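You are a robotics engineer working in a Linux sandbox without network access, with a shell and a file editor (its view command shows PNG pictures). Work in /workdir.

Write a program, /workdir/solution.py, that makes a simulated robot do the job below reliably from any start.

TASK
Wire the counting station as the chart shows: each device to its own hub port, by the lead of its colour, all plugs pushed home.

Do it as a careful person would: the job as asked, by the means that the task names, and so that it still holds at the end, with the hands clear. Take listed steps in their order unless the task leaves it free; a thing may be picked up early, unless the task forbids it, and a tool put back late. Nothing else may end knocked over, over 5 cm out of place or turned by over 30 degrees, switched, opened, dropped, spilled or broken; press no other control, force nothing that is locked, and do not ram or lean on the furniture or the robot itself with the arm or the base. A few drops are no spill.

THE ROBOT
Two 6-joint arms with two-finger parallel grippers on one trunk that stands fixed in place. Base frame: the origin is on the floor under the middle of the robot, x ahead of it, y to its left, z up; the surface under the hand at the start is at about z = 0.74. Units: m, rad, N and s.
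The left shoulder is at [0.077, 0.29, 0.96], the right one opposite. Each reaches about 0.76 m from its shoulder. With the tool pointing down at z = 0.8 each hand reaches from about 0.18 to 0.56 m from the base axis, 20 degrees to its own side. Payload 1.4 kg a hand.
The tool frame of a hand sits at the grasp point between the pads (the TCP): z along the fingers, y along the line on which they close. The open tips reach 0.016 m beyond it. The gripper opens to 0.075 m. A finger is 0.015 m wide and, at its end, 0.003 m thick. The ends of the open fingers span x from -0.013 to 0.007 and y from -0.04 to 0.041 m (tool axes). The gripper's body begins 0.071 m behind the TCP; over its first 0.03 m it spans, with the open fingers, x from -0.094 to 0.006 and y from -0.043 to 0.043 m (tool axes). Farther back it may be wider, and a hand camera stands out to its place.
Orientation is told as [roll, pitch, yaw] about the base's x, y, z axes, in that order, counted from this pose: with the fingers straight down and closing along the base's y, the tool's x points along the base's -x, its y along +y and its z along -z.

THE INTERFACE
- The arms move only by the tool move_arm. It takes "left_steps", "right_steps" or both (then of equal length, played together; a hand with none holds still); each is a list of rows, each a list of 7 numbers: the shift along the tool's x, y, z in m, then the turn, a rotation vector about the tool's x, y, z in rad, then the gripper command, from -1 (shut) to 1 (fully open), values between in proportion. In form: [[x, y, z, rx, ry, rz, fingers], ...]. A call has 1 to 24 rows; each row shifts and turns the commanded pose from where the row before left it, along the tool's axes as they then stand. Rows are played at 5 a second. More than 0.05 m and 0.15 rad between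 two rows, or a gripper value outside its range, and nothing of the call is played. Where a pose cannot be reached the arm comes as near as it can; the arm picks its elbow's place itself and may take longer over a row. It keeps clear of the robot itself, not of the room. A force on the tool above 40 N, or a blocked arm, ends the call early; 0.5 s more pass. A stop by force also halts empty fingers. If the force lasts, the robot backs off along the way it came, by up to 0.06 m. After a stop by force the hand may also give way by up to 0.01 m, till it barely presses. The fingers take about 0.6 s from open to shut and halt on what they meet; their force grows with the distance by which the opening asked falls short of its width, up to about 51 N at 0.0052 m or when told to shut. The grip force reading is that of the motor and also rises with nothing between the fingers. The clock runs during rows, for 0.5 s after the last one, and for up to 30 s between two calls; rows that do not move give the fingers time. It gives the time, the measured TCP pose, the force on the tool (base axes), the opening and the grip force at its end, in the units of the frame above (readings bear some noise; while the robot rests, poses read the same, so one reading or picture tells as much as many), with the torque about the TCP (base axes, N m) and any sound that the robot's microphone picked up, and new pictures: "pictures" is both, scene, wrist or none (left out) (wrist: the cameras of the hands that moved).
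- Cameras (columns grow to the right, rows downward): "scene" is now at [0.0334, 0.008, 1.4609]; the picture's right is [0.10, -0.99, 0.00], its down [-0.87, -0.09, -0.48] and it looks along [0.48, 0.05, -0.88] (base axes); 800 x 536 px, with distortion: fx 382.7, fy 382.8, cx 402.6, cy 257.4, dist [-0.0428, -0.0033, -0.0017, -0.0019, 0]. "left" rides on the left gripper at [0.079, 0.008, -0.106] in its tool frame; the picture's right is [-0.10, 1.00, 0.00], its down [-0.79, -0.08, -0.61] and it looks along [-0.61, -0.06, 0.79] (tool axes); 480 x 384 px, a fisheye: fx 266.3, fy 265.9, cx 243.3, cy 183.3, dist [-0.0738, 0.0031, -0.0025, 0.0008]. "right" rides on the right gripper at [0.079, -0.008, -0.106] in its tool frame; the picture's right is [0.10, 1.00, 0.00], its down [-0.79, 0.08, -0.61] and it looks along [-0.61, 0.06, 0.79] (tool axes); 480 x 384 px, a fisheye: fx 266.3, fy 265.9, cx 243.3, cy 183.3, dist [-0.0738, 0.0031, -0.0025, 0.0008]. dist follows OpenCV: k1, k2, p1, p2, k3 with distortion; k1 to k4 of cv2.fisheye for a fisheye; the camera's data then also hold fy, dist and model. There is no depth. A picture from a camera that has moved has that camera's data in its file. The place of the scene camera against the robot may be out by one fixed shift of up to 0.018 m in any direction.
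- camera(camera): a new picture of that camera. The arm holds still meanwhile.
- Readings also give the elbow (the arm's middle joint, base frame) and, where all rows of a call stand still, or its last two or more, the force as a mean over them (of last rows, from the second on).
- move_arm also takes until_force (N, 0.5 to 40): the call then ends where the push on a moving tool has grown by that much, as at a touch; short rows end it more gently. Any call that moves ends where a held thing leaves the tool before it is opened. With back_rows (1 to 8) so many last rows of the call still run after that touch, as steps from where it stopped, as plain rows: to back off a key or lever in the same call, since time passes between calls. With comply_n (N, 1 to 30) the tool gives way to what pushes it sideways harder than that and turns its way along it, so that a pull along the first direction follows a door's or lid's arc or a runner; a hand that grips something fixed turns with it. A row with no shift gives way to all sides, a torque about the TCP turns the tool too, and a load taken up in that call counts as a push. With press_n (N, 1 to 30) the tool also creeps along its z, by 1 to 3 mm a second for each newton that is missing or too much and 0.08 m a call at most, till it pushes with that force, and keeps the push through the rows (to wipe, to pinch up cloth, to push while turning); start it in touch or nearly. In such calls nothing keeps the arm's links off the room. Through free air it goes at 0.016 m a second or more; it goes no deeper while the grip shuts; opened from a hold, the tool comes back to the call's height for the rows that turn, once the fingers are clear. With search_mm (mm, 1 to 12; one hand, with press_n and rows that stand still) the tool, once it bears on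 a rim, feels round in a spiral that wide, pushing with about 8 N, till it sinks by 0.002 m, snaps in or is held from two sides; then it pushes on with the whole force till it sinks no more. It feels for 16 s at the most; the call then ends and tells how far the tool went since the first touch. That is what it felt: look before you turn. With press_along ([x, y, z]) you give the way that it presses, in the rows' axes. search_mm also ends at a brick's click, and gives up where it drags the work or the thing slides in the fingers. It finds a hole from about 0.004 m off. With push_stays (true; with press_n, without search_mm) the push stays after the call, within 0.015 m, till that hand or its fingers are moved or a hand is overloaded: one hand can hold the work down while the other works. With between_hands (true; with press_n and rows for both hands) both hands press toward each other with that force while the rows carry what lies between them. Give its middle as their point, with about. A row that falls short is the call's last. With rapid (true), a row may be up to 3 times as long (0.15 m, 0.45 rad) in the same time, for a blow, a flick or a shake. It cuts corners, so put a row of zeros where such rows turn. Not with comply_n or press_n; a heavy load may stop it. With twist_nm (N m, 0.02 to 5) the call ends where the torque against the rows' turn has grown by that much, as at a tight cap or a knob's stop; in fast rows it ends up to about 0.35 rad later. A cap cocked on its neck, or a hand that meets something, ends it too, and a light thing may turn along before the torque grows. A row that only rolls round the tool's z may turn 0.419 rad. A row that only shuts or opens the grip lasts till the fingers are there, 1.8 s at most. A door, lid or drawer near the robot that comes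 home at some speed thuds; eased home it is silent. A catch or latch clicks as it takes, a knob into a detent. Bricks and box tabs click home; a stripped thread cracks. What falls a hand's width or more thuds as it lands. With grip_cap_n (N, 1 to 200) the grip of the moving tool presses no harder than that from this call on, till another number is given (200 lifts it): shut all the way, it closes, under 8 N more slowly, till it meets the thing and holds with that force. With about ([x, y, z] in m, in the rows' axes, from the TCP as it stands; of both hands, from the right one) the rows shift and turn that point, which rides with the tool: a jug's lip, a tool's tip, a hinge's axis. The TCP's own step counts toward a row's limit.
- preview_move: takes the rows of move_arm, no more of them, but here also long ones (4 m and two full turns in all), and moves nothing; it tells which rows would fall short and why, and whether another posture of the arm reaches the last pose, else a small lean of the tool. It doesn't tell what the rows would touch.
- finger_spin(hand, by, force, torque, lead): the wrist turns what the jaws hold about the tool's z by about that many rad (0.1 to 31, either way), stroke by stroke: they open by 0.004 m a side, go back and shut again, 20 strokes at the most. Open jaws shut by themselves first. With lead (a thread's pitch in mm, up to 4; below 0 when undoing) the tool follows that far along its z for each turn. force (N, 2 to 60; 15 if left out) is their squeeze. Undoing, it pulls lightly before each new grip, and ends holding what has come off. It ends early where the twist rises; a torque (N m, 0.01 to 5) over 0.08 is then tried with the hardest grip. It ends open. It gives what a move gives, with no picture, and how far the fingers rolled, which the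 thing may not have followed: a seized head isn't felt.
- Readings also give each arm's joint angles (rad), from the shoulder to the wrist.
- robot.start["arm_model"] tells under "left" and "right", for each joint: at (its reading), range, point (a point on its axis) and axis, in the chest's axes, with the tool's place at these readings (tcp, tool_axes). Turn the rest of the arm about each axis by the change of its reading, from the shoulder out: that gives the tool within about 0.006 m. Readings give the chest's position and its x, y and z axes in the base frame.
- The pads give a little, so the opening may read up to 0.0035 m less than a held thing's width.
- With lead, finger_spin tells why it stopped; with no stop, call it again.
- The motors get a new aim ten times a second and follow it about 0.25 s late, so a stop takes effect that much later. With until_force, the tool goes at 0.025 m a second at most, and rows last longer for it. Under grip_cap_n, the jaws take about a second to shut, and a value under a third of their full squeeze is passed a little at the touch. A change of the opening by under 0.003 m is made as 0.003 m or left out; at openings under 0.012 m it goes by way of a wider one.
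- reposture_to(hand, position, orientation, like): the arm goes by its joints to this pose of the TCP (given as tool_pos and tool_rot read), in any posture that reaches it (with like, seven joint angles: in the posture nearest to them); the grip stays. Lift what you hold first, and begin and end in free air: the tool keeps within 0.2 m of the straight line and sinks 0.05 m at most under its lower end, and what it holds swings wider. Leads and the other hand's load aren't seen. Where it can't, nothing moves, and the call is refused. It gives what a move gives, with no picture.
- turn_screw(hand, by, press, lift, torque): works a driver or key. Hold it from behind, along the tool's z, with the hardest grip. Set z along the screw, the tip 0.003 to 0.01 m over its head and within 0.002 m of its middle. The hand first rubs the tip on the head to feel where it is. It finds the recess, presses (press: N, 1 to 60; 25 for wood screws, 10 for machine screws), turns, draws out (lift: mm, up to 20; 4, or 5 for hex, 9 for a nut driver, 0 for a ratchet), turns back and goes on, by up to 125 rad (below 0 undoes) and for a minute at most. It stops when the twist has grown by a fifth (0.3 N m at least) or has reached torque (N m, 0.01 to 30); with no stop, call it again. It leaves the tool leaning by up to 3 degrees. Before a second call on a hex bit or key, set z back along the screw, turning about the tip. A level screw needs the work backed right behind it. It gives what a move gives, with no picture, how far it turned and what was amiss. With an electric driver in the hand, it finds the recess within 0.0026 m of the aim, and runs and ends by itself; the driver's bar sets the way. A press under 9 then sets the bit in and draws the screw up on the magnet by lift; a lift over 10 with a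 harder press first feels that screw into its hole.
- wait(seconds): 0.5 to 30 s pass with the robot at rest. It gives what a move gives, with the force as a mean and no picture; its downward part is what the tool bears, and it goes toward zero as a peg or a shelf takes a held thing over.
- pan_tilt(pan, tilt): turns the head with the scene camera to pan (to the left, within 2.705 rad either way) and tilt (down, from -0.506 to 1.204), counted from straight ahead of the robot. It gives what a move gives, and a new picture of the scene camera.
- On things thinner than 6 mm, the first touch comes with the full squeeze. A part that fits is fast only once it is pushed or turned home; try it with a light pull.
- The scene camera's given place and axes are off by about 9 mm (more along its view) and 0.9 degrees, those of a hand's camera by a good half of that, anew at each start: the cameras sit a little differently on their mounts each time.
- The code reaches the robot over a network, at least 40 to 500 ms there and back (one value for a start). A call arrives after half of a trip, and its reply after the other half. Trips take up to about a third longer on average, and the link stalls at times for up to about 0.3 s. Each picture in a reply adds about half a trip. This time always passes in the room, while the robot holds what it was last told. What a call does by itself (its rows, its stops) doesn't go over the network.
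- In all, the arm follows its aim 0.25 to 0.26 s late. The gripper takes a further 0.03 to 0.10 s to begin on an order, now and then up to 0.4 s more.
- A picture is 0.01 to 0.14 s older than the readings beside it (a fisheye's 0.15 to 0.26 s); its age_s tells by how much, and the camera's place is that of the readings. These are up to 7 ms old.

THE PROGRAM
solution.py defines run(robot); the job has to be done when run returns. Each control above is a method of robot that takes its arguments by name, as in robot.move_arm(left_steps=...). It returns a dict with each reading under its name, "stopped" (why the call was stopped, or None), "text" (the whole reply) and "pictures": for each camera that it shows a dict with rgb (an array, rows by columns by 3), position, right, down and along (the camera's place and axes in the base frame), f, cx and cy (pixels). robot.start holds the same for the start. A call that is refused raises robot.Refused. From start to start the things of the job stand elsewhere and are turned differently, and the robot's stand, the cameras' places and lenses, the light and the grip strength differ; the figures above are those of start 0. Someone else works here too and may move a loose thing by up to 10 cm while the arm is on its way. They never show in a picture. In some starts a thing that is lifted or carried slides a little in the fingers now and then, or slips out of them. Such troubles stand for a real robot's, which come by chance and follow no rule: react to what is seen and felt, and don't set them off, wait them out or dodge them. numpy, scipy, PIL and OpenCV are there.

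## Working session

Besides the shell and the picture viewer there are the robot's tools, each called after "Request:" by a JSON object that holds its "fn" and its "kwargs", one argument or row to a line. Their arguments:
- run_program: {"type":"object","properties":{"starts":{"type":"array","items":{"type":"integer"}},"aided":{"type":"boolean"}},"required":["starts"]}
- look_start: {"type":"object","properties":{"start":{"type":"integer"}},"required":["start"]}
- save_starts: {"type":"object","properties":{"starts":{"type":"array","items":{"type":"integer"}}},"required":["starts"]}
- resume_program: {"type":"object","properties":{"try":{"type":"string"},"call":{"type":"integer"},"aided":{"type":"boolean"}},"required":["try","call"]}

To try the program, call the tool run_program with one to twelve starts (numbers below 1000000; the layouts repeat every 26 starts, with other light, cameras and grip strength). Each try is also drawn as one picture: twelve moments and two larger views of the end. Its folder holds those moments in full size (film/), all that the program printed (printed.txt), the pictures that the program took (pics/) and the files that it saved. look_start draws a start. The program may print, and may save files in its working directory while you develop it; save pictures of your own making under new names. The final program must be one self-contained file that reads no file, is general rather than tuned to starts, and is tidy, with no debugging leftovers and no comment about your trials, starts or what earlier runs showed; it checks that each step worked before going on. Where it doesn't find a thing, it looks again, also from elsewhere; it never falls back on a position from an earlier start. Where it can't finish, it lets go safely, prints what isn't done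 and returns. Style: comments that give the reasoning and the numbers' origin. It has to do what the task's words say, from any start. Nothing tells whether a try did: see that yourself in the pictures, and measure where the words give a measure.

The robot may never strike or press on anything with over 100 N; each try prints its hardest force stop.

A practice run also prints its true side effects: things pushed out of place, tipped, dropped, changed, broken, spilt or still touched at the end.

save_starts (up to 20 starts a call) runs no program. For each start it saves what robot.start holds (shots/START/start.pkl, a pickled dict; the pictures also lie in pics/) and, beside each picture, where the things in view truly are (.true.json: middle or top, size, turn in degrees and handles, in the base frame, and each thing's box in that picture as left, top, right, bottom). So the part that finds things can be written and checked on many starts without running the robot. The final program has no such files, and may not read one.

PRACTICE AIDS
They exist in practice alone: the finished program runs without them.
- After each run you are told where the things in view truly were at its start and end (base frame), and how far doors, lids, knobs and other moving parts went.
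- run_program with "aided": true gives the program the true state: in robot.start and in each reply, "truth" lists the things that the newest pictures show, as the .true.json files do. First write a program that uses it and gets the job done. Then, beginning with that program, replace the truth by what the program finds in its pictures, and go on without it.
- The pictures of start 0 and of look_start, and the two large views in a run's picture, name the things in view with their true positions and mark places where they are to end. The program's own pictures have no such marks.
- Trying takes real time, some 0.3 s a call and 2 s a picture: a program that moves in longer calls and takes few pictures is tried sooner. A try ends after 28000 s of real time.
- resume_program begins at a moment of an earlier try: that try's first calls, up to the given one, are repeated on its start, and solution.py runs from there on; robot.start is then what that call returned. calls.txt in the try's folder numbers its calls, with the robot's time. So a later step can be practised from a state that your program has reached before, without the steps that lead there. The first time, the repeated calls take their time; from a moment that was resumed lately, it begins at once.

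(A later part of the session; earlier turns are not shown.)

```bash
cd /workdir; cat dev/p3_plug.py
```

```text
# ---------------------------------------------------------------------------
# Plugs. A plug's frame lies in the middle of its body's front, which is flush
# with the device once it is home; x runs along the metal tip, z is up in the port.
# ---------------------------------------------------------------------------
BODY, CONE = 0.028, 0.009    # lengths of every plug's body and of the cone behind it
LYING_SPREAD = [0.004, 0.004, 0.001, 0.01, 0.03, 0.1]   # how far off a silhouette's match leaves a plug's pose


class Shape:
    """A rounded body with a metal tip before it and a cone for the cable behind it (sizes in mm)."""

    def __init__(self, width, height, corner, tip, tip_width, tip_height):
        self.width, self.height, self.tip = np.array([width, height, tip]) / 1000
        self.round = width == height
        angles = np.radians([a + 90 * quarter for quarter in range(4) for a in (0, 30, 60, 90)])
        ring = np.c_[np.cos(angles), np.sin(angles)]
        centres = np.repeat([[1, 1], [-1, 1], [-1, -1], [1, -1]], 4, 0) * [width / 2 - corner, height / 2 - corner]
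        self.body = np.array([[x, *point] for bend in np.radians([0, 45, 90])
                              for x in (corner * (np.sin(bend) - 1), corner * (1 - np.sin(bend)) - 1000 * BODY)
                              for point in centres + ring * corner * np.cos(bend)]) / 1000
        self.cone = np.array([[x, *(point * radius)] for point in ring
                              for x, radius in ((-BODY, 0.004), (-BODY - CONE, 0.0026))])
        self.cable = np.array([[x, *(point * radius)] for point in ring
                               for x, radius in ((-BODY - CONE, 0.0023), (-BODY - CONE - 0.012, 0.005))])
        self.stub = np.array([[x, *(point * 0.0018)] for point in ring for x in (-BODY - CONE, -BODY - CONE - 0.014)])
        self.metal = np.array([[x, y * tip_width / 2, z * tip_height / 2]
                               for x in (0, tip) for y in (1, -1) for z in (1, -1)]) / 1000
        self.middle = np.array([-BODY / 2, 0, 0])

    def extent(self, angle):
        """Its size across, in a direction that is rolled by this angle from its width."""
        return self.width if self.round else self.width * abs(np.cos(angle)) + self.height * abs(np.sin(angle))


SHAPES = {"flat": Shape(16.8, 9.4, 1.9, 9, 12, 4.5), "square": Shape(14.8, 11.9, 1.9, 13, 12, 8),
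          "slim": Shape(12.7, 7.8, 1.6, 7, 8.3, 2.6), "barrel": Shape(10.7, 10.7, 3.5, 9, 5.5, 5.5),
          "jack": Shape(9.7, 9.7, 3.1, 14, 3.5, 3.5)}


def hull(pixels):
    """Indices of the convex outline of these pixels."""
    return cv2.convexHull(pixels.astype(np.float32), returnPoints=False)[:, 0]


def depth_inside(pixels, outline):
    """How far inside the convex outline of a set of points each pixel is; below 0 outside."""
    corners = outline[hull(outline)]
    sides = unit(np.roll(corners, -1, 0) - corners)
    gaps = pixels[:, None] - corners
    return (sides[:, 0] * gaps[..., 1] - sides[:, 1] * gaps[..., 0]).min(1)


def paint(canvas, pixels, value=1.0):
    cv2.fillConvexPoly(canvas, np.round(pixels[hull(pixels)] * 16).astype(np.int32), value, cv2.LINE_8, 4)


class Plug:
    def __init__(self, colour, kind, frame, shape=None):
        self.colour, self.kind, self.frame = colour, kind, frame
        self.shape = shape or SHAPES[kind]
        self.fill = self.score = 0.0    # share and area (mm2) of its silhouette that showed its colour
        self.match = 0.0        # share of its outline that the last picture bore out

    @property
    def middle(self):
        return apply(self.frame, self.shape.middle)

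    @property
    def roll(self):
        """How far it is rolled about its length."""
        return 0.0 if self.shape.round else np.arctan2(self.frame[2, 1], self.frame[2, 2])

    @property
    def footprint(self):
        """The outline of its body and cone on the table, in mm."""
        points = 1000 * apply(self.frame, np.r_[self.shape.body, self.shape.cone])[:, :2]
        return points[hull(points)].astype(np.float32)

    def silhouette(self, view, margin):
        canvas = np.zeros(view.value.shape, np.float32)
        for part in (self.shape.body, self.shape.cone, self.shape.stub):
            paint(canvas, view.project(apply(self.frame, part)))
        return cv2.dilate(canvas, np.ones((2 * margin + 1,) * 2))

    def outline(self, view):
        """Points of the plug's frame on its coloured outline, with their pixels and outward normals."""
        shape = self.shape
        body, cone, cable, metal = (view.project(apply(self.frame, part))
                                    for part in (shape.body, shape.cone, shape.cable, shape.metal))
        from_front = apply(inverse(self.frame), view.pose[:3, 3])[0] > 0
        found = []
        for part, pixels, covers in ((shape.body, body, [cone, cable] + [metal] * bool(from_front)),
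                                     (shape.cone, cone, [body, cable])):
            order = hull(pixels)
            order = np.r_[order, order[0]]
            sides = np.diff(pixels[order], axis=0)
            run = np.r_[0, np.cumsum(np.linalg.norm(sides, axis=1))]
            stations = np.arange(0.5, run[-1], 1.5)
            points = np.stack([np.interp(stations, run, column) for column in part[order].T], 1)
            at = view.project(apply(self.frame, points))
            normals = unit(sides[np.searchsorted(run, stations) - 1])[:, ::-1] * [1, -1]
            free = np.all([depth_inside(at, cover) < -1.2 for cover in covers], axis=0)
            found.append((points[free], at[free], normals[free]))
        return [np.concatenate(columns) for columns in zip(*found)]

    def moved(self, frame):
        return Plug(self.colour, self.kind, frame)

    def fit(self, view, spread, reaches=(5, 3, 2, 2), pivot=None, hidden=None):
        """Refine the pose on the colour's edges; spread is its doubt, as a twist of the pivot's frame."""
        expected = pose(euler(0, 0, heading(self.frame)), self.middle) if pivot is None else pivot
        centre, prior = inverse(self.frame) @ expected, np.diag(np.asarray(spread, float) ** -2)
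        for reach in reaches:
            points, pixels, normals = self.outline(view)
            shown = np.ones(len(pixels), bool) if hidden is None else sample(hidden, pixels) < 0.5
            found = view.edges(self.colour, pixels, normals, reach)
            good = np.isfinite(found) & shown
            if good.sum() < 8:
                self.match = 0.0
                return self
            points, normals = apply(inverse(centre), points[good]), normals[good]
            targets = pixels[good] + found[good, None] * normals
            for _ in range(2):
                now = self.frame @ centre
                jacobian, miss = slopes(lambda twist: (
                    (view.project(apply(now @ twist_pose(twist), points)) - targets) * normals).sum(1), TWIST_STEPS)
                weight = 1 / (1 + (miss / (0.3 * reach)) ** 2) / 0.7 ** 2
                step = -np.linalg.solve(jacobian.T @ (weight[:, None] * jacobian) + prior,
                                        jacobian.T @ (weight * miss) + prior @ pose_twist(inverse(expected) @ now))
                self.frame = now @ twist_pose(step) @ inverse(centre)
        self.match = np.exp(-((miss + jacobian @ step) / 0.9) ** 2).sum() / shown.sum()
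        if self.frame[2, 2] < 0:    # every plug here also fits upside down, so its upper side counts as its top
            self.frame = self.frame @ pose(turn([np.pi, 0, 0]))
        return self

    def fit_lying(self, view, doubt, hidden=None):
        """The best fit near this plug's place. Its springy cable may hold its back up or keep it rolled."""
        spread = [doubt, doubt, 0.001, 0.01 if self.shape.round else 0.12, 0.08, 0.08]

        def trial(roll, angle=0.0, lift=0.0):
            level = lying(self.colour, self.kind, self.middle, heading(self.frame), roll).frame
            nose = pose(euler(0, 0, heading(level)), level[:3, 3] * [1, 1, 0])
            return (self.moved(nose @ pose(turn([0, angle, 0]), [0, 0, lift]) @ inverse(nose) @ level)
                    .fit(view, spread, pivot=nose @ shift(0, 0, lift), hidden=hidden))

        def best(fits):
            return max(fits, key=lambda plug: plug.match - 25 * plug.middle[2])     # in doubt, it lies low

        rolled = best(map(trial, (0,) if self.shape.round else (0, 0.3, -0.3, 0.7, -0.7, 1.15, -1.15, np.pi / 2)))
        return best([rolled] + [trial(roll, *pitched) for roll in {0, rolled.roll}
                                for pitched in ((0.14, 0), (0.28, 0), (0.42, 0.002), (-0.14, 0.004))])

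    def found_again(self, view, hidden=None):
        """As fit_lying, for a plug whose place is known to half a centimetre only."""
        plug = self.fit_lying(view, 0.004, hidden)
        if plug.match > 0.75:
            return plug
        return max((self.moved(shift(x, y, 0) @ self.frame).fit_lying(view, 0.003, hidden)
                    for x, y in product((-0.005, 0, 0.005), repeat=2)), key=lambda plug: plug.match)


class Pair(Plug):
    """A lead's two plugs side by side. A hand can take them as one, so that no end is left to swing about."""

    def __init__(self, plugs):
        axes = euler(0, 0, heading(plugs[0].frame + plugs[1].frame))
        (x0, y0, _), (x1, y1, _) = (plug.middle @ axes for plug in plugs)
        sides = [y + side * plug.shape.extent(plug.roll) / 2 for y, plug in zip((y0, y1), plugs) for side in (1, -1)]
        frame = pose(axes, axes @ [(x0 + x1 + BODY) / 2, (min(sides) + max(sides)) / 2, 0.005])
        super().__init__(plugs[0].colour, "pair", frame, Shape(1000 * np.ptp(sides), 10, 2, 0, 0, 0))
        self.plugs, self.gap = plugs, np.ptp(sorted(sides)[1:3])
        self.match = min(plug.match for plug in plugs)
        # The fingers must pass on both sides, and then have both bodies between their pads.
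        self.tidy = (self.shape.width < OPEN_WIDTH - 0.006 and abs(x0 - x1) < 0.014
                     and abs(wrap(heading(plugs[0].frame) - heading(plugs[1].frame))) < 0.8)

    def covers(self, view, hidden):
        """For each plug, what hides its outline: its mate, where the two are close."""
        return [np.maximum(hidden, mate.silhouette(view, 1) * (self.gap < 0.006)) for mate in self.plugs[::-1]]

    def fit_lying(self, view, doubt, hidden=0):
        return Pair([plug.fit_lying(view, doubt, cover) for plug, cover in zip(self.plugs, self.covers(view, hidden))])

    def found_again(self, view, hidden=0):
        return Pair([plug.found_again(view, cover) for plug, cover in zip(self.plugs, self.covers(view, hidden))])

    def squeezed(self, frame):
        """The pair as it lies once the fingers have pushed it together at this frame."""
        left, right = sorted(self.plugs, key=lambda plug: -plug.middle @ self.frame[:3, 1])
        return side_by_side(self.colour, (left.kind, right.kind), apply(frame, self.shape.middle), heading(frame))


def lying(colour, kind, middle, yaw, roll=0.0):
    shape = SHAPES[kind]
    frame = pose(euler(roll, 0, yaw), [middle[0], middle[1], shape.extent(np.pi / 2 - roll) / 2])
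    return Plug(colour, kind, frame @ shift(*-shape.middle))


def side_by_side(colour, kinds, middle, yaw):
    """Two plugs, from the left, as they lie when a hand has let go of them: their cables spring them 2 mm apart."""
    offsets = SHAPES[kinds[1]].width / 2 + 0.001, -SHAPES[kinds[0]].width / 2 - 0.001
    return Pair([lying(colour, kind, middle + euler(0, 0, yaw)[:, 1] * offset, yaw) for kind, offset in zip(kinds, offsets)])


def device_mask(view):
    """The pixels that show devices above a lying plug's height: their labels have the plugs' colours."""
    rows, columns = view.value.shape
    rays = view.rays(np.stack(np.meshgrid(np.arange(0.5, columns, 2), np.arange(0.5, rows, 2)), -1))
    hit = np.zeros(len(rays), bool)
    for x0, x1, y0, y1, z0, z1, _ in DEVICES:
        a, b = ((corner - view.pose[:3, 3]) / rays for corner in ([x0, y0, max(z0, 0.012)], [x1, y1, z1]))
        hit |= np.maximum(np.minimum(a, b).max(1), 0) < np.maximum(a, b).min(1)
    return cv2.resize(hit.reshape(rows // 2, -1).astype(np.float32), (columns, rows))


def search(view, colour, kinds, hidden, area):
    """Every reading of what may be a plug of this colour in an area (x from, x to, y from, y to)."""
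    # Its colour speaks for a plug, grey against it; what is hidden or shows another lead says nothing.
    signed = (view.masks[colour] + sum(view.masks.values()) - 1).clip(max=1) * (1 - hidden)
    # Seen from above in 2 mm cells, a plug is a spot that is thicker than the 4 mm cable.
    grid = np.stack(np.meshgrid(np.arange(area[0], area[1], 0.002), np.arange(area[2], area[3], 0.002), [0.005]), -1)
    grid = grid[:, :, 0]
    thickness = cv2.GaussianBlur(sample(np.maximum(signed, 0), view.project(grid)), (0, 0), 2.2)
    found = []
    for _ in range(6):
        peak = np.unravel_index(thickness.argmax(), thickness.shape)
        if thickness[peak] < 0.5:
            break
        thickness[np.linalg.norm(grid - grid[peak], axis=2) < 0.016] = 0
        found += match_at(view, signed, colour, kinds, grid[peak])
    return [plug for plug in found if plug.fill > 0.5 and plug.match > 0.4]


def share_out(readings, kinds):
    """One plug of each kind, each in a place of its own, such that they explain the most."""
    def worth(plugs):
        plugs = [plug for plug in plugs if plug]
        shared = cv2.intersectConvexConvex(*(plug.footprint for plug in plugs))[0] if len(plugs) == 2 else 0
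        return sum(plug.score for plug in plugs) - 3 * shared

    choices = product(*[[None] + [plug for plug in readings if plug.kind == kind] for kind in kinds])
    return dict(zip(kinds, max(choices, key=worth)))


def match_at(view, signed, colour, kinds, spot):
    """For each kind and way of lying, the plug near the spot whose silhouette covers the most colour."""
    centre = view.project(spot)
    scale = np.linalg.norm(view.project(spot + 0.001 * view.pose[:3, 0]) - centre)      # px for a mm
    zoom, half, slack = 1.5 / scale, 68, 15     # work at 1.5 px for a mm
    patch = cv2.warpAffine(signed, np.array([[zoom, 0, half + slack - zoom * centre[0]],
                                             [0, zoom, half + slack - zoom * centre[1]]]), (2 * (half + slack) + 1,) * 2)

    def laid(way, middle, yaw):
        if way[1] in SHAPES:
            return side_by_side(colour, way, middle, yaw).plugs
        return [lying(colour, way[0], middle, yaw, way[1])]

    def trial(way, middle, yaw):
        plugs = laid(way, middle, yaw)
        level = plugs[0].middle[2]
        origin = view.project([*middle[:2], level])
        canvas = np.zeros((2 * half + 1,) * 2, np.float32)
        for plug in plugs:
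            # The cone and the first of the cable tell the back from the front.
            for part, weight in ((plug.shape.stub, 0.6), (plug.shape.cone, 1), (plug.shape.body, 1)):
                paint(canvas, (view.project(apply(plug.frame, part)) - origin) * zoom + half, weight)
        _, covered, _, at = cv2.minMaxLoc(cv2.matchTemplate(patch, canvas, cv2.TM_CCORR))
        return covered, covered / canvas.sum(), view.on_level(centre + (np.array(at) - slack) / zoom, level)[0], yaw

    # One plug lies flat or on edge; or the two lie side by side and look like one spot.
    ways = [(kind, roll) for kind in kinds for roll in (0, np.pi / 2)[:2 - SHAPES[kind].round]]
    found = []
    for way in ways + list(permutations(kinds, 2)):
        rough = max((trial(way, spot, yaw) for yaw in np.radians(np.arange(0, 360, 15))), key=lambda result: result[0])
        for back in (0, np.pi):
            covered, fill, middle, yaw = max((trial(way, rough[2], rough[3] + back + change)
                                              for change in (-0.12, 0, 0.12)), key=lambda result: result[0])
            plugs = laid(way, middle, yaw)
            if len(plugs) == 2 and fill < 0.65:
                continue
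            for plug, cover in zip(plugs, Pair(plugs).covers(view, 0) if len(plugs) == 2 else [None]):
                share = plug.shape.width / sum(other.shape.width for other in plugs)
                plug.fit(view, LYING_SPREAD, (3, 2, 2), hidden=cover)
                # Standing on edge is the rarer way to lie, so it has to be clearly better.
                worth = (0.6 + 0.4 * plug.match) * (1 - 0.06 * (abs(plug.roll) > 1))
                plug.fill, plug.score = fill, share * covered / 1.5 ** 2 * worth
                found.append(plug)
    return found
```

```bash
cd /workdir; cat dev/p4_hold.py
```

```text
# ---------------------------------------------------------------------------
# Taking a plug, carrying it and pushing it home
# ---------------------------------------------------------------------------
FINGER_ROOM = 0.013     # opening beyond a plug's width: more than the aim's error, less than a neighbour's gap
PAD_GIVE = 0.001        # by this much the opening reads less than a held plug's width
HELD_AT = -0.019        # the rear third is held, so that the fingers stay off the device when the plug is home
MOST_ROLL = 0.4         # rolled any more, the hand's upper finger would close above a lying plug
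ON_EDGE = 0.95          # a plug that is rolled further than this is taken by its broad faces
TRAIL_Z = 0.085         # over the plugs that are home, yet so low that a cable cannot fall on a device
LANE_X = -0.095         # from here back, the hand passes all devices at that height
PUSHES = (12, 19, 25, 30)       # N; plugs need 6 to 24 N by their kind, and get little more than it takes
HOME_GAP = 0.0018       # a plug that is home is flush; one that waits at its catch stands out by 3 mm


def port_frame(port):
    return shift(0, PORTS[port][1], PORT_Z)


def surroundings(view, port, colour):
    """The pixels where a plug at this port has no outline: its label, and the plugs and cables beside it."""
    canvas = np.zeros(view.value.shape, np.float32)
    corners = np.array(list(product([0], (-0.5, 0.5), (-0.5, 0.5)))) * [0, *LABEL_SIZE]
    paint(canvas, view.project(corners + [0, PORTS[port][1], LABEL_Z]))
    return np.max([canvas] + [mask for other, mask in view.masks.items() if other != colour], axis=0)


def widened(mask, pixels=2):
    return cv2.dilate(mask, np.ones((2 * pixels + 1,) * 2))


class Grasp:
    """A way to take a plug by its sides. Only a hand that leans back over the cable can plug it in."""

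    def __init__(self, arm, pitch, reverse=False):
        self.arm, self.pitch, self.reverse = arm, pitch, reverse

    def roll(self, plug):
        """Pads are too rough to set a rolled plug straight, so the hand rolls with it."""
        roll = plug.roll - np.copysign(np.pi / 2, plug.roll) * (abs(plug.roll) > ON_EDGE)
        return np.clip(roll, -MOST_ROLL, MOST_ROLL) if abs(roll) > 0.07 else 0

    def opening(self, plug):
        return min(plug.shape.extent(plug.roll - self.roll(plug)) + FINGER_ROOM, OPEN_WIDTH)

    def tool(self, plug):
        """The tool's pose, with the fingers' ends 1 mm over the level of the plug's underside."""
        axes = (euler(self.roll(plug), tilt(plug.frame), heading(plug.frame))
                @ hand_axes(0, self.pitch, np.pi * self.reverse))
        end = apply(plug.frame, [-0.013 if self.reverse else -0.016 if plug.kind == "pair" else HELD_AT, 0, 0])
        underside = 0 if end[2] < 0.02 else end[2] - plug.shape.height / 2
        end[2] = underside + 0.001 + abs(np.sin(self.roll(plug))) * self.opening(plug) / 2
        return pose(axes, end - axes @ FINGER_END)

    def carried(self, plug, frame):
        """The tool's pose once it has carried the plug to this one."""
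        return frame @ inverse(plug.frame) @ self.tool(plug)

    def fits(self, plug, boxes, room=0.005, carried_to=None):
        """Whether the hand has room and reach at the plug, or with the plug once that is carried to a pose."""
        tool = self.tool(plug) if carried_to is None else self.carried(plug, carried_to)
        return (self.arm.clearance(tool, self.opening(plug), boxes) > room
                and self.arm.reaches(tool, shift(0, 0, 0.05) @ tool))


class Hold:
    """A plug that a hand closes on."""

    def __init__(self, grasp, plug):
        self.arm, self.plug, self.grasp = grasp.arm, plug, grasp
        self.held = None        # the plug's frame in the tool's
        self.aim = np.zeros(3)  # what friction and sag take from a move at the port, added to the next one
        self.run_up = None      # joint turns from just before the port to where a peck starts
        self.port = self.witness = None     # where it is being plugged in, and the other arm, which watches that

    def tool(self, frame):
        return frame @ inverse(self.held)

    def check(self):
        if self.arm.width < 0.004:
            raise Trouble("the plug slipped out")

    # -- taking and laying down ---------------------------------------------
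    def take(self):
        """From a hover to fingers shut on a lying plug. Each look corrects what the last move missed."""
        arm = self.arm
        goal = self.grasp.tool(self.plug)
        for _ in range(4):
            arm.opening = self.grasp.opening(self.plug)
            arm.move(shift(0, 0, 0.014) @ goal, speed=0.1)
            arm.settle(shift(0, 0, 0.014) @ goal, 0.002, 2)
            # Aimed 2 mm too deep, the fingers' ends surely come down on the table.
            view = arm.look(arm.nudge(0, 0, -0.016, 0.04, picture=True))
            self.plug = self.plug.fit_lying(view, 0.0025, widened(arm.finger_mask(view), 1))
            if self.plug.match < 0.35:
                raise Trouble("the plug is not between the fingers")
            goal = self.grasp.tool(self.plug)
            miss = euler(0, 0, -heading(self.plug.frame)) @ (apply(arm.pose, FINGER_END) - apply(goal, FINGER_END))
            askew = euler(0, 0, -heading(self.plug.frame)) @ rotvec(arm.pose[:3, :3] @ goal[:3, :3].T)
            if abs(miss[0]) < 0.003 and abs(miss[1]) < 0.0045 and miss[2] < 0.0035 and abs(askew[0]) < 0.1:
                return self.close()
            arm.nudge(0, 0, 0.035, 0.08)
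        raise Trouble("the fingers do not come down beside the plug")

    def take_in_port(self):
        """The same for a plug that sticks in its port."""
        goal = self.grasp.tool(self.plug)
        self.arm.move(shift(0, 0, 0.014) @ goal, speed=0.1)
        self.arm.settle(shift(0, 0, 0.014) @ goal, 0.002, 2)
        self.arm.nudge(0, 0, -0.014, 0.04)
        self.arm.settle(goal, 0.001, 3)
        self.close()

    def close(self):
        """Closing pads centre the plug and turn its length along them."""
        arm, held = self.arm, inverse(self.arm.pose) @ self.plug.frame
        arm.squeeze = LIGHT_GRIP
        arm.grip(0, rest=6)
        self.check()
        if self.plug.kind != "pair":    # squeezed hard, two plugs would ride up on each other
            if arm.width > np.hypot(self.plug.shape.width, self.plug.shape.height) + 0.001:
                raise Trouble("the fingers hold more than the plug")
            arm.squeeze = FIRM_GRIP
            arm.grip(0, rest=2)
        along = unit(held[:3, 0] * [1, 0, 1])
        across = [0, np.sign(held[1, 1]), 0] if self.flush else unit(np.cross(held[:3, 2], along))
        middle = self.plug.shape.middle
        self.held = pose(np.c_[along, across, np.cross(along, across)], apply(held, middle) * [1, 0, 1]) @ shift(*-middle)

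    @property
    def flush(self):
        """Whether the opening is the plug's width. Held by its corners, or with a cable, it is wider."""
        return -0.0012 < self.arm.width + PAD_GIVE - self.plug.shape.width < 0.0009

    def carry(self, goal, height, lane=True, run_in=(0, 0, 0)):
        """Take the tool up to a height, across (if asked, first back from the devices) and down to this pose."""
        arm = self.arm
        arm.local = np.eye(4)
        up = arm.highest(arm.pose, height)
        out = shift(min(0, LANE_X - up[0, 3]), 0, 0) @ up
        over = arm.highest(shift(*-np.array(run_in)) @ goal, height)
        arm.move(up, *[out][:lane and arm.reaches(out, margin=0.04)],
                 over if arm.reaches(over, margin=0.04) else arm.highest(goal, height), speed=0.12)
        self.check()
        arm.move(goal, speed=0.1)
        self.check()

    def lay(self):
        """Down until a finger's end is on the table, and let go."""
        arm = self.arm
        arm.touch_down()
        if self.plug.kind != "pair" or arm.width < 0.022:
            return self.let_go()
        pair = self.plug.squeezed(arm.pose @ self.held)
        arm.grip(arm.width + FINGER_ROOM, rest=2)
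        view = arm.look(arm.nudge(0, 0, 0.035, 0.08, picture=True))
        seen = pair.fit_lying(view, 0.003, arm.finger_mask(view))
        self.part(seen if seen.match > 0.6 and seen.tidy else pair)

    def let_go(self):
        self.arm.grip(min(self.arm.width + FINGER_ROOM, OPEN_WIDTH), rest=2, may_stop=True)
        self.arm.nudge(0, 0, 0.035, 0.06)

    def part(self, pair):
        """Friction keeps two laid plugs together. Shut fingers go down between their cables and open a gap."""
        arm = self.arm
        between = np.mean([apply(plug.frame, [-BODY - CONE - 0.004, 0, 0]) for plug in pair.plugs], axis=0)
        above = shift(*([*between[:2], 0.014] - apply(arm.pose, FINGER_END))) @ arm.pose
        arm.opening, arm.squeeze = 0, FIRM_GRIP
        arm.move(shift(0, 0, 0.015) @ above, above, speed=0.06, rest=1)
        arm.settle(above, 0.0015, 3)
        arm.touch_down()
        # Pushed at the back only, the plugs would just turn their noses together; so on between the bodies.
        arm.grip(0.013, rest=2)
        arm.nudge(*0.026 * pair.frame[:2, 0], 0.004, 0.04)      # rising a little, or the fingers would dig in
        self.let_go()

    # -- plugging in --------------------------------------------------------
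    def measure(self, reply):
        """Where the plug is now. The own camera places the hand; the other sees from the side how the plug has slid."""
        def covered(view):
            return np.maximum(self.plug.silhouette(view, 5), widened(self.arm.finger_mask(view)))

        self.check()
        self.plug.frame = self.arm.pose @ self.held
        self.arm.look(reply, lambda view: self.plug.silhouette(view, 5))
        self.plug.frame = self.arm.pose @ self.held
        view = self.witness.look(hidden=covered)
        hidden = widened(np.maximum(self.arm.finger_mask(view), surroundings(view, self.port, self.plug.colour)), 1)

        def trial(x, z, angle):
            pads = self.plug.frame @ shift(HELD_AT, 0, 0) @ pose(turn([0, angle, 0]), [x, 0, z])
            return (self.plug.moved(pads @ shift(-HELD_AT, 0, 0))
                    .fit(view, [0.002, 0.0001, 0.002, 0.002, 0.08, 0.002], (3, 2, 2), pads, hidden))

        plug = trial(0, 0, 0)
        # In deep shadow there is little outline to fit; the plug then counts as held more or less as before.
        trust = np.clip((plug.match - 0.45) / 0.35, 0, 1)
        if plug.match < 0.7:
            slid = max((trial(*slide) for slide in product((0, -0.005, 0.005), (0, -0.004, 0.004), (0, -0.25, 0.25))),
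                       key=lambda other: other.match)
            if slid.match > max(0.65, plug.match + 0.15):
                plug, trust = slid, 1
        plug.frame = self.plug.frame @ twist_pose(trust * pose_twist(inverse(self.plug.frame) @ plug.frame))
        self.plug, self.held = plug, inverse(self.arm.pose) @ plug.frame

    @property
    def tip(self):
        """The end of the plug's tip, counted from the middle of the port's mouth."""
        return apply(inverse(port_frame(self.port)) @ self.plug.frame, [self.plug.shape.tip, 0, 0])

    def joints(self, x, y=0.0, z=0.0, force=0.0):
        """The joint commands that bring the tip to this place, straight along the port, and push."""
        length = self.plug.shape.tip
        joints = self.arm.joints_for(self.tool(shift(*(self.aim + [x - length, y, z])) @ port_frame(self.port)))
        return joints + self.arm.wind_up(joints, apply(self.held, [length, 0, 0]), [force, 0, 0])

    def go(self, way, speeds, picture=True):
        arm = self.arm
        rows = arm.rows_to([arm.chain(joints)[0] for joints in way], speeds)
        return arm.play(rows + [np.zeros(6)], picture, may_stop=True)

    def peck(self, y, z):
        """Draw back, come in slowly and press with some 9 N, which takes a tip that is in the mouth a little way in."""
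        near = self.joints(-0.003, y, z)
        self.measure(self.go([self.joints(-0.01, y, z), near + self.run_up, near + self.run_up, near,
                              self.joints(0.004, y, z, 1), self.joints(0.004, y, z, 6)],
                             [0.09, 0.06, 0.06, 0.025, 0.015, 0.05]))

    @property
    def snapped(self):
        return "snap" in " ".join(self.arm.sounds)

    def push(self):
        """Push ever harder until the plug snaps in. False if it only sits on the rim."""
        for force in PUSHES:
            if self.snapped:
                return True
            depth = self.tip[0]
            hard = self.joints(depth + 0.002, force=force)
            reply = self.go([hard, hard, self.joints(depth, force=3)], 0.07)
            if not self.snapped:
                self.measure(reply)
                if self.tip[0] < 0.0025:
                    return False
        if self.snapped or self.tip[0] > self.plug.shape.tip - HOME_GAP:
            return True
        raise Trouble("the plug jams")

    def insert(self, port, witness, boxes):
        """Find the port by pecks, each aimed by pictures of the last, and push the plug home."""
        self.port, self.witness = port, witness
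        self.arm.sounds.clear()
        self.measure(None)
        if self.arm.clearance(self.tool(port_frame(port)), self.arm.width, boxes) < -0.003:
            raise Trouble("the plug has tipped in the fingers")
        # If every joint comes in from the same side each time, its friction leaves the same error each time.
        near = self.joints(-0.003)
        turns = self.joints(-0.018) - near
        self.run_up = np.copysign(np.maximum(np.abs(turns), FRICTION_SPAN), turns)
        if self.tip[0] < -0.002:
            self.measure(self.go([near + self.run_up] * 2 + [near], [0.06, 0.06, 0.025]))
            self.aim[1:] -= 0.8 * self.tip[1:]
        # The mouth catches a tip within about 1 mm. Each miss makes the port less likely to be just there.
        spots = np.array(list(product(np.arange(-6, 7), repeat=2))) * 0.0005
        odds = (1 + ((spots / 0.001) ** 2).sum(1)) ** -2
        spot, blocked = None, 0
        for count in range(1, 17):
            # A tip that seems to be on the rim is pushed now and then too, since its depth may be misread.
            if (self.snapped or self.tip[0] > (0.001 if count % 4 else -0.002)) and self.push():
                # Slack first: joints that are still wound up would jerk the opening fingers into the device.
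                self.go([self.joints(self.plug.shape.tip)], 0.05, picture=False)
                return self.let_go()
            if spot is not None:
                self.aim[1:] -= 0.6 * np.clip(self.tip[1:] - spot, -0.004, 0.004)
                odds *= 1 - 0.7 * np.exp(-((spots - self.tip[1:]) ** 2).sum(1) / 0.001 ** 2)
            spot = spots[odds.argmax()]
            self.peck(*spot)
            blocked += self.tip[0] < -0.004
            if blocked == 3:
                raise Trouble("something is in the way at the port")
        raise Trouble("the tip does not find the port")
```

```bash
cd /workdir; sed -n 1,260p dev/p5_job.py
```

```text
# ---------------------------------------------------------------------------
# The job
# ---------------------------------------------------------------------------
TABLE_AREA = (-0.26, 0.14, -0.62, 0.62)     # where leads are looked for: all that lies before the chart
NARROW = 0.011          # a finger does not get between two plugs that lie closer than this
ROUNDS = 3
FLATTEST = -0.78        # with a hand pitched back this far, its camera is 1 cm over the table
MOST_BEND = 0.9         # a plug that is laid down further round from its cable's pull flips when it is let go
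TIP_OVER = 0.8          # a plug on edge falls over from 0.5 to 0.7 rad on, by its kind
SPRING_BACK = 0.7       # else it turns back by about this share of that angle
CALIBRATION_POSES = [   # x, y, z, pitch, yaw for the left hand: they show labels and move every joint
    (-0.13, 0.14, 0.13, -0.5, -0.2), (-0.13, 0.22, 0.07, -0.55, -0.9), (-0.07, 0.05, 0.05, -0.65, 0),
    (-0.12, 0, 0.06, -0.4, 0.8), (-0.11, 0.06, 0.11, -0.1, 0)]
SPARE_POSES = [(-0.15, y, 0.1, -0.2, 0) for y in (0.1, 0.2, 0.02, 0.3, 0.15, 0.25)]


class Lead:
    def __init__(self, colour, ports):
        self.colour = colour
        self.hub, self.device = sorted(ports, key=lambda port: PORTS[port][0] != "hub")
        self.ports = [self.hub, self.device]
        self.side = np.sign(PORTS[self.device][1])
        # Every cable is 0.10 to 0.13 m longer than the way between its ports.
        self.length = abs(PORTS[self.hub][1] - PORTS[self.device][1]) + 0.12
        self.long = self.length > 0.3
        self.cells = np.zeros((0, 2))   # where the head camera last saw its colour on the table
        self.loose = []                 # and its plugs there
        self.staged = False             # whether it lies as well as a carry by both plugs can make it
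        self.tipping = 1                # the way that a plug on edge is tipped over next
        self.wrong = []                 # readings of plugs that the fingers or a closer look disproved


class Job:
    def __init__(self, robot):
        self.robot = robot
        self.arms = [Arm(robot, "left"), Arm(robot, "right")]
        self.station, self.view, self.hold, self.leads = None, None, None, []
        self.plugged = {}       # the plugs that are in their ports, home or not, as last seen
        self.home = set()       # the ports whose plug was pushed home and has been flush at every look since

    # -- looking ------------------------------------------------------------
    def prepare(self):
        """Find the station, and learn each arm's errors from its labels."""
        for arm in self.arms:
            arm.opening = OPEN_WIDTH
            arm.park()
        for head in (None, (0, 1.0), (0.3, 1.0), (-0.3, 1.0), (0, 0.75)):
            reply = self.robot.pan_tilt(pan=head[0], tilt=head[1]) if head else self.robot.camera(camera="scene")
            self.view = View(reply["pictures"]["scene"])
            self.station = find_station(self.view)
            if self.station:
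                break
        else:
            raise Trouble("the station is not in sight")
        self.leads = [Lead(colour, [port for port, own in enumerate(self.station.colours) if own == colour])
                      for colour in COLOURS]
        for arm in self.arms:
            arm.station, arm.base = self.station, inverse(self.station.frame)
            for count, (x, y, z, pitch, yaw) in enumerate(CALIBRATION_POSES + SPARE_POSES):
                if count >= len(CALIBRATION_POSES) and arm.fingertip_pixels() is not None:
                    break
                arm.local = np.eye(4)
                goal = pose(hand_axes(0, pitch, yaw * arm.sign), [x, y * arm.sign, z])
                arm.note_fingertips(arm.look(arm.move(goal, picture=True)))
            arm.park()

    def survey(self):
        """A head picture with both arms out of the way."""
        if any("pop" in sound for arm in self.arms for sound in arm.sounds):    # a plug has come out somewhere
            self.inspect_all()
        self.clear_hands()
        view = View(self.robot.camera(camera="scene")["pictures"]["scene"])
        view.pose, self.view = self.view.pose, view
        free = 1 - device_mask(view)
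        for lead in self.leads:
            # A cable is two pixels wide here and pales by the blur; specks of grain are shorter than it.
            _, parts, sizes, _ = cv2.connectedComponentsWithStats((view.tints[lead.colour] * free > 0.7).astype(np.uint8))
            pixels = np.argwhere((parts > 0) & (sizes[parts, cv2.CC_STAT_AREA] > 12))[:, ::-1]
            cells = view.on_level(pixels, 0.004)[:, :2] if len(pixels) else np.zeros((0, 2))
            lead.cells = cells[np.all((cells > TABLE_AREA[::2]) & (cells < TABLE_AREA[1::2]), axis=1)]

    def look_down(self, x, y):
        """A picture from a hand that points down. It is finer than the head's and also shows what is beside the devices."""
        arm = self.engage(self.arms_for(y)[0])
        arm.opening = OPEN_WIDTH
        poses = [pose(hand_axes(0, pitch, 0), [x + 0.1 * pitch, y, SAFE_Z]) for pitch in (0, -0.1, -0.2, -0.35)]
        view = arm.look(arm.travel(next((goal for goal in poses if arm.reaches(goal, margin=0.04)), poses[-1]), picture=True))
        return view, arm.finger_mask(view)

    def seated(self, view, hidden, port):
        """The plug that this picture shows in the port, or None."""
        colour = self.station.colours[port]
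        hidden = widened(np.maximum(hidden, surroundings(view, port, colour)), 1)
        plug = max((Plug(colour, PORTS[port][2], shift(-gap, 0, 0) @ port_frame(port))
                    .fit(view, [0.003, 0.0003, 0.0002, 0.02, 0.01, 0.02], (3, 2, 2), hidden=hidden)
                    for gap in (0, 0.003, 0.006, 0.009)), key=lambda plug: plug.match + 10 * plug.frame[0, 3])
        return plug if plug.match > 0.45 else None

    def inspect(self, *ports):
        """See from above which of these neighbouring ports hold a plug, and whether it is still flush."""
        middle, seen, flush = np.mean([PORTS[port][1] for port in ports]), {}, set()
        for x, y in ((-0.04, 0), (-0.05, 0.06), (-0.05, -0.06)):
            view, hidden = self.look_down(x, middle + y)
            for port in set(ports) - flush:
                plug = self.seated(view, hidden, port)
                if plug:
                    seen[port] = plug
                    # A round plug has next to no shoulder, so its outline tells its depth less well.
                    if -plug.frame[0, 3] < HOME_GAP * (2 if plug.shape.round else 1):
                        flush.add(port)
            if flush >= self.home & set(ports):
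                break
        self.home -= set(ports) - flush
        self.plugged = {**{port: plug for port, plug in self.plugged.items() if port not in ports}, **seen}

    def inspect_all(self):
        self.let_go()
        for arm in self.arms:
            arm.sounds.clear()
        for port in range(0, len(PORTS), 2):
            self.inspect(port, port + 1)

    def loose_plugs(self, lead, view, hidden=0, area=TABLE_AREA):
        """The lead's plugs that lie in an area of this picture, by their ports."""
        hidden = np.maximum(hidden, device_mask(view))
        for plug in self.plugged.values():
            hidden = np.maximum(hidden, plug.silhouette(view, 2))
        ports = [port for port in lead.ports if port not in self.plugged]
        kinds = [PORTS[port][2] for port in ports]
        readings = [plug for plug in search(view, lead.colour, kinds, hidden, area)
                    if not any(plug.kind == other.kind and np.linalg.norm(plug.middle - other.middle) < 0.012
                               for other in lead.wrong)]
        return dict(zip(ports, share_out(readings, kinds).values()))

    def seek(self, lead, y):
        return self.loose_plugs(lead, *self.look_down(-0.07, y), (*TABLE_AREA[:2], y - 0.16, y + 0.16))

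    def find(self, lead, *ports):
        """The plugs for these ports, from the head picture or else from closer by."""
        plugs = self.loose_plugs(lead, self.view)
        near = np.median(lead.cells[:, 1]) if len(lead.cells) else PORTS[ports[0]][1]
        for y in sorted((0.45, 0.27, 0.09, -0.09, -0.27, -0.45), key=lambda y: abs(y - near)):
            if not all(plugs[port] for port in ports):
                plugs = self.seek(lead, y)
        if not all(plugs[port] for port in ports):
            lead.wrong.clear()
            raise Trouble("a plug is not in sight")
        lead.loose = [plug for plug in plugs.values() if plug]
        return [plugs[port] for port in ports]

    def other(self, arm):
        return self.arms[arm is self.arms[0]]

    def engage(self, arm):
        self.other(arm).park()
        return arm

    # -- planning -----------------------------------------------------------
    def boxes(self, but=None):
        """What the hand has to keep clear of: the devices and the plugs in them."""
        plugs = [(-BODY - CONE, 0, PORTS[port][1] - 0.009, PORTS[port][1] + 0.009, 0, PORT_Z + 0.006, 0)
                 for port in self.plugged if port != but]
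        return np.array([*DEVICES, *plugs])

    def arms_for(self, *ys):
        return self.arms if sum(ys) > 0 else self.arms[::-1]

    def grasps(self, plug, y=0.0):
        """All ways to take a plug or a pair; first those with room to spare, of the hand that is nearer to it and to this y."""
        grasps = [Grasp(arm, pitch, reverse) for pitch in (-0.3, -0.6, 0, FLATTEST) for reverse in (False, True)
                  for arm in self.arms_for(plug.middle[1], y)]
        return sorted((grasp for grasp in grasps if grasp.fits(plug, self.boxes(), 0.001)),
                      key=lambda grasp: not grasp.fits(plug, self.boxes()))

    def plugging_grasps(self, plug, port):
        """The grasps with which this plug could be pushed home."""
        grasps = [Grasp(arm, pitch) for arm in self.arms_for(plug.middle[1], PORTS[port][1])
                  for pitch in (-0.7, -0.75, -0.6, -0.5, FLATTEST)]
        return [grasp for grasp in grasps if abs(plug.roll) < MOST_ROLL + 0.05
                and grasp.fits(plug, self.boxes(port), 0.002, port_frame(port))]

    def direct_grasp(self, plug, port):
        """One of those with which it can also be taken, or None."""
        grasps = self.plugging_grasps(plug, port)
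        return next((grasp for room in (0.005, 0.001) for grasp in grasps if grasp.fits(plug, self.boxes(port), room)), None)

    def clutter(self, lead, plug):
        """All that lies on the table but for this plug and its cable."""
        return cKDTree(np.concatenate(
            [other.cells for other in self.leads if other is not lead] + [[[1.0, 0]]]
            + [mate.footprint / 1000 for mate in lead.loose if mate.kind != plug.kind]))

    def within_length(self, lead, place):
        """Whether the cable reaches this place without tugging at a plug that is in its port."""
        return all(np.hypot(place[0] + BODY + CONE, place[1] - PORTS[port][1]) < lead.length - 0.05
                   for port in lead.ports if port in self.plugged)

    def spots(self, lead, plug):
        """Places to lay a plug down at, the best first, each with the heading that the plug will come to rest in."""
        taken = self.clutter(lead, plug)
        behind, boxes, spots = apply(plug.frame, [-0.13, 0, 0]), self.boxes(), []
        for x, y in product((-0.07, -0.09, -0.11, -0.13), np.arange(-0.45, 0.46, 0.015)):
            drawn = np.array([x, y]) - behind[:2]
            pull = np.arctan2(drawn[1], drawn[0])
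            for bend in np.linspace(-MOST_BEND, MOST_BEND, 9):
                spot = lying(plug.colour, plug.kind, (x, y), pull + bend)
                cover = apply(spot.frame, np.outer(np.arange(0.01, -0.06, -0.015), [1, 0, 0]))
                if not self.within_length(lead, cover[-1]):
                    continue
                gaps = np.minimum(taken.query(cover[:, :2])[0], box_gaps(cover, boxes))
                rest = wrap(pull + (1 - SPRING_BACK) * bend)
                cost = (np.maximum(0, 0.03 - gaps).sum() + 0.3 * np.linalg.norm(spot.middle - plug.middle)
                        + max(0, 0.11 - np.linalg.norm(drawn))      # a cable can be drawn but not pushed
                        + 0.03 * abs(rest) + 0.02 * bend ** 2)
                spots.append((cost, len(spots), spot, rest, wrap(pull - heading(plug.frame)) + bend))
        return [entry[2:] for entry in sorted(spots)[:500]]

    def detour(self, lead, plug, port):
        """A grasp, and the tool's pose at a free spot from which the plug can then be taken for plugging in."""
        boxes, spots = self.boxes(), self.spots(lead, plug)
        later = self.plugging_grasps(lying(plug.colour, plug.kind, plug.middle, 0), port)
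        # The hand rolls a plug level, or one on edge past its tipping point: the other way if that did not last.
        rolls = [0] if abs(plug.roll) < ON_EDGE else [plug.roll + TIP_OVER * lead.tipping * way for way in (1, -1)]
        grasps = [(grasp, hand_angles(grasp.tool(plug))[2]) for grasp in self.grasps(plug)]
        # Best with room for a swing of 17 degrees either way; at the least, a step in the right direction.
        for roll, swings in product(rolls, ((-0.3, 0.3), (0,), ())) if grasps else ():
            for spot, rest, turned in spots:
                spot = lying(plug.colour, plug.kind, spot.middle, heading(spot.frame), roll)
                # The hand has to go round the way that the cable does, or it winds the cable up.
                grasp = next((grasp for grasp, yaw in grasps if abs(yaw + turned) < np.pi
                              and grasp.fits(plug, boxes, carried_to=spot.frame)), None)
                laid = (lying(plug.colour, plug.kind, spot.middle, rest + swing) for swing in swings)
                if grasp and all(any(next_grasp.fits(way, boxes) for next_grasp in later) for way in laid):
                    return grasp, grasp.carried(plug, spot.frame)
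        raise Trouble("no grasp reaches the plug")

    # -- acting -------------------------------------------------------------
    def fetch(self, lead, port, plug):
        """Take a loose plug. Returns the spot to lay it at, or None if it can go straight into its port."""
        for _ in range(4):
            grasp, spot = self.direct_grasp(plug, port), None
            if not grasp:
                grasp, spot = self.detour(lead, plug, port)
            arm = self.engage(grasp.arm)
            arm.opening = grasp.opening(plug)
            seen = plug.found_again(arm.look(arm.travel(shift(0, 0, 0.05) @ grasp.tool(plug), picture=True)))
            if seen.match < 0.55:
                seen = self.seek(lead, np.clip(plug.middle[1], -0.45, 0.45))[port]
                if not seen:
                    lead.wrong.append(plug)
                    raise Trouble("the plug is not where it was seen")
                plug = seen
                continue
            planned, plug = plug, seen
            if (grasp.fits(plug, self.boxes(), 0.001) and abs(np.sin(plug.roll - planned.roll)) < MOST_ROLL
                    and np.linalg.norm(plug.middle - planned.middle) < 0.02):
                break
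        else:
```

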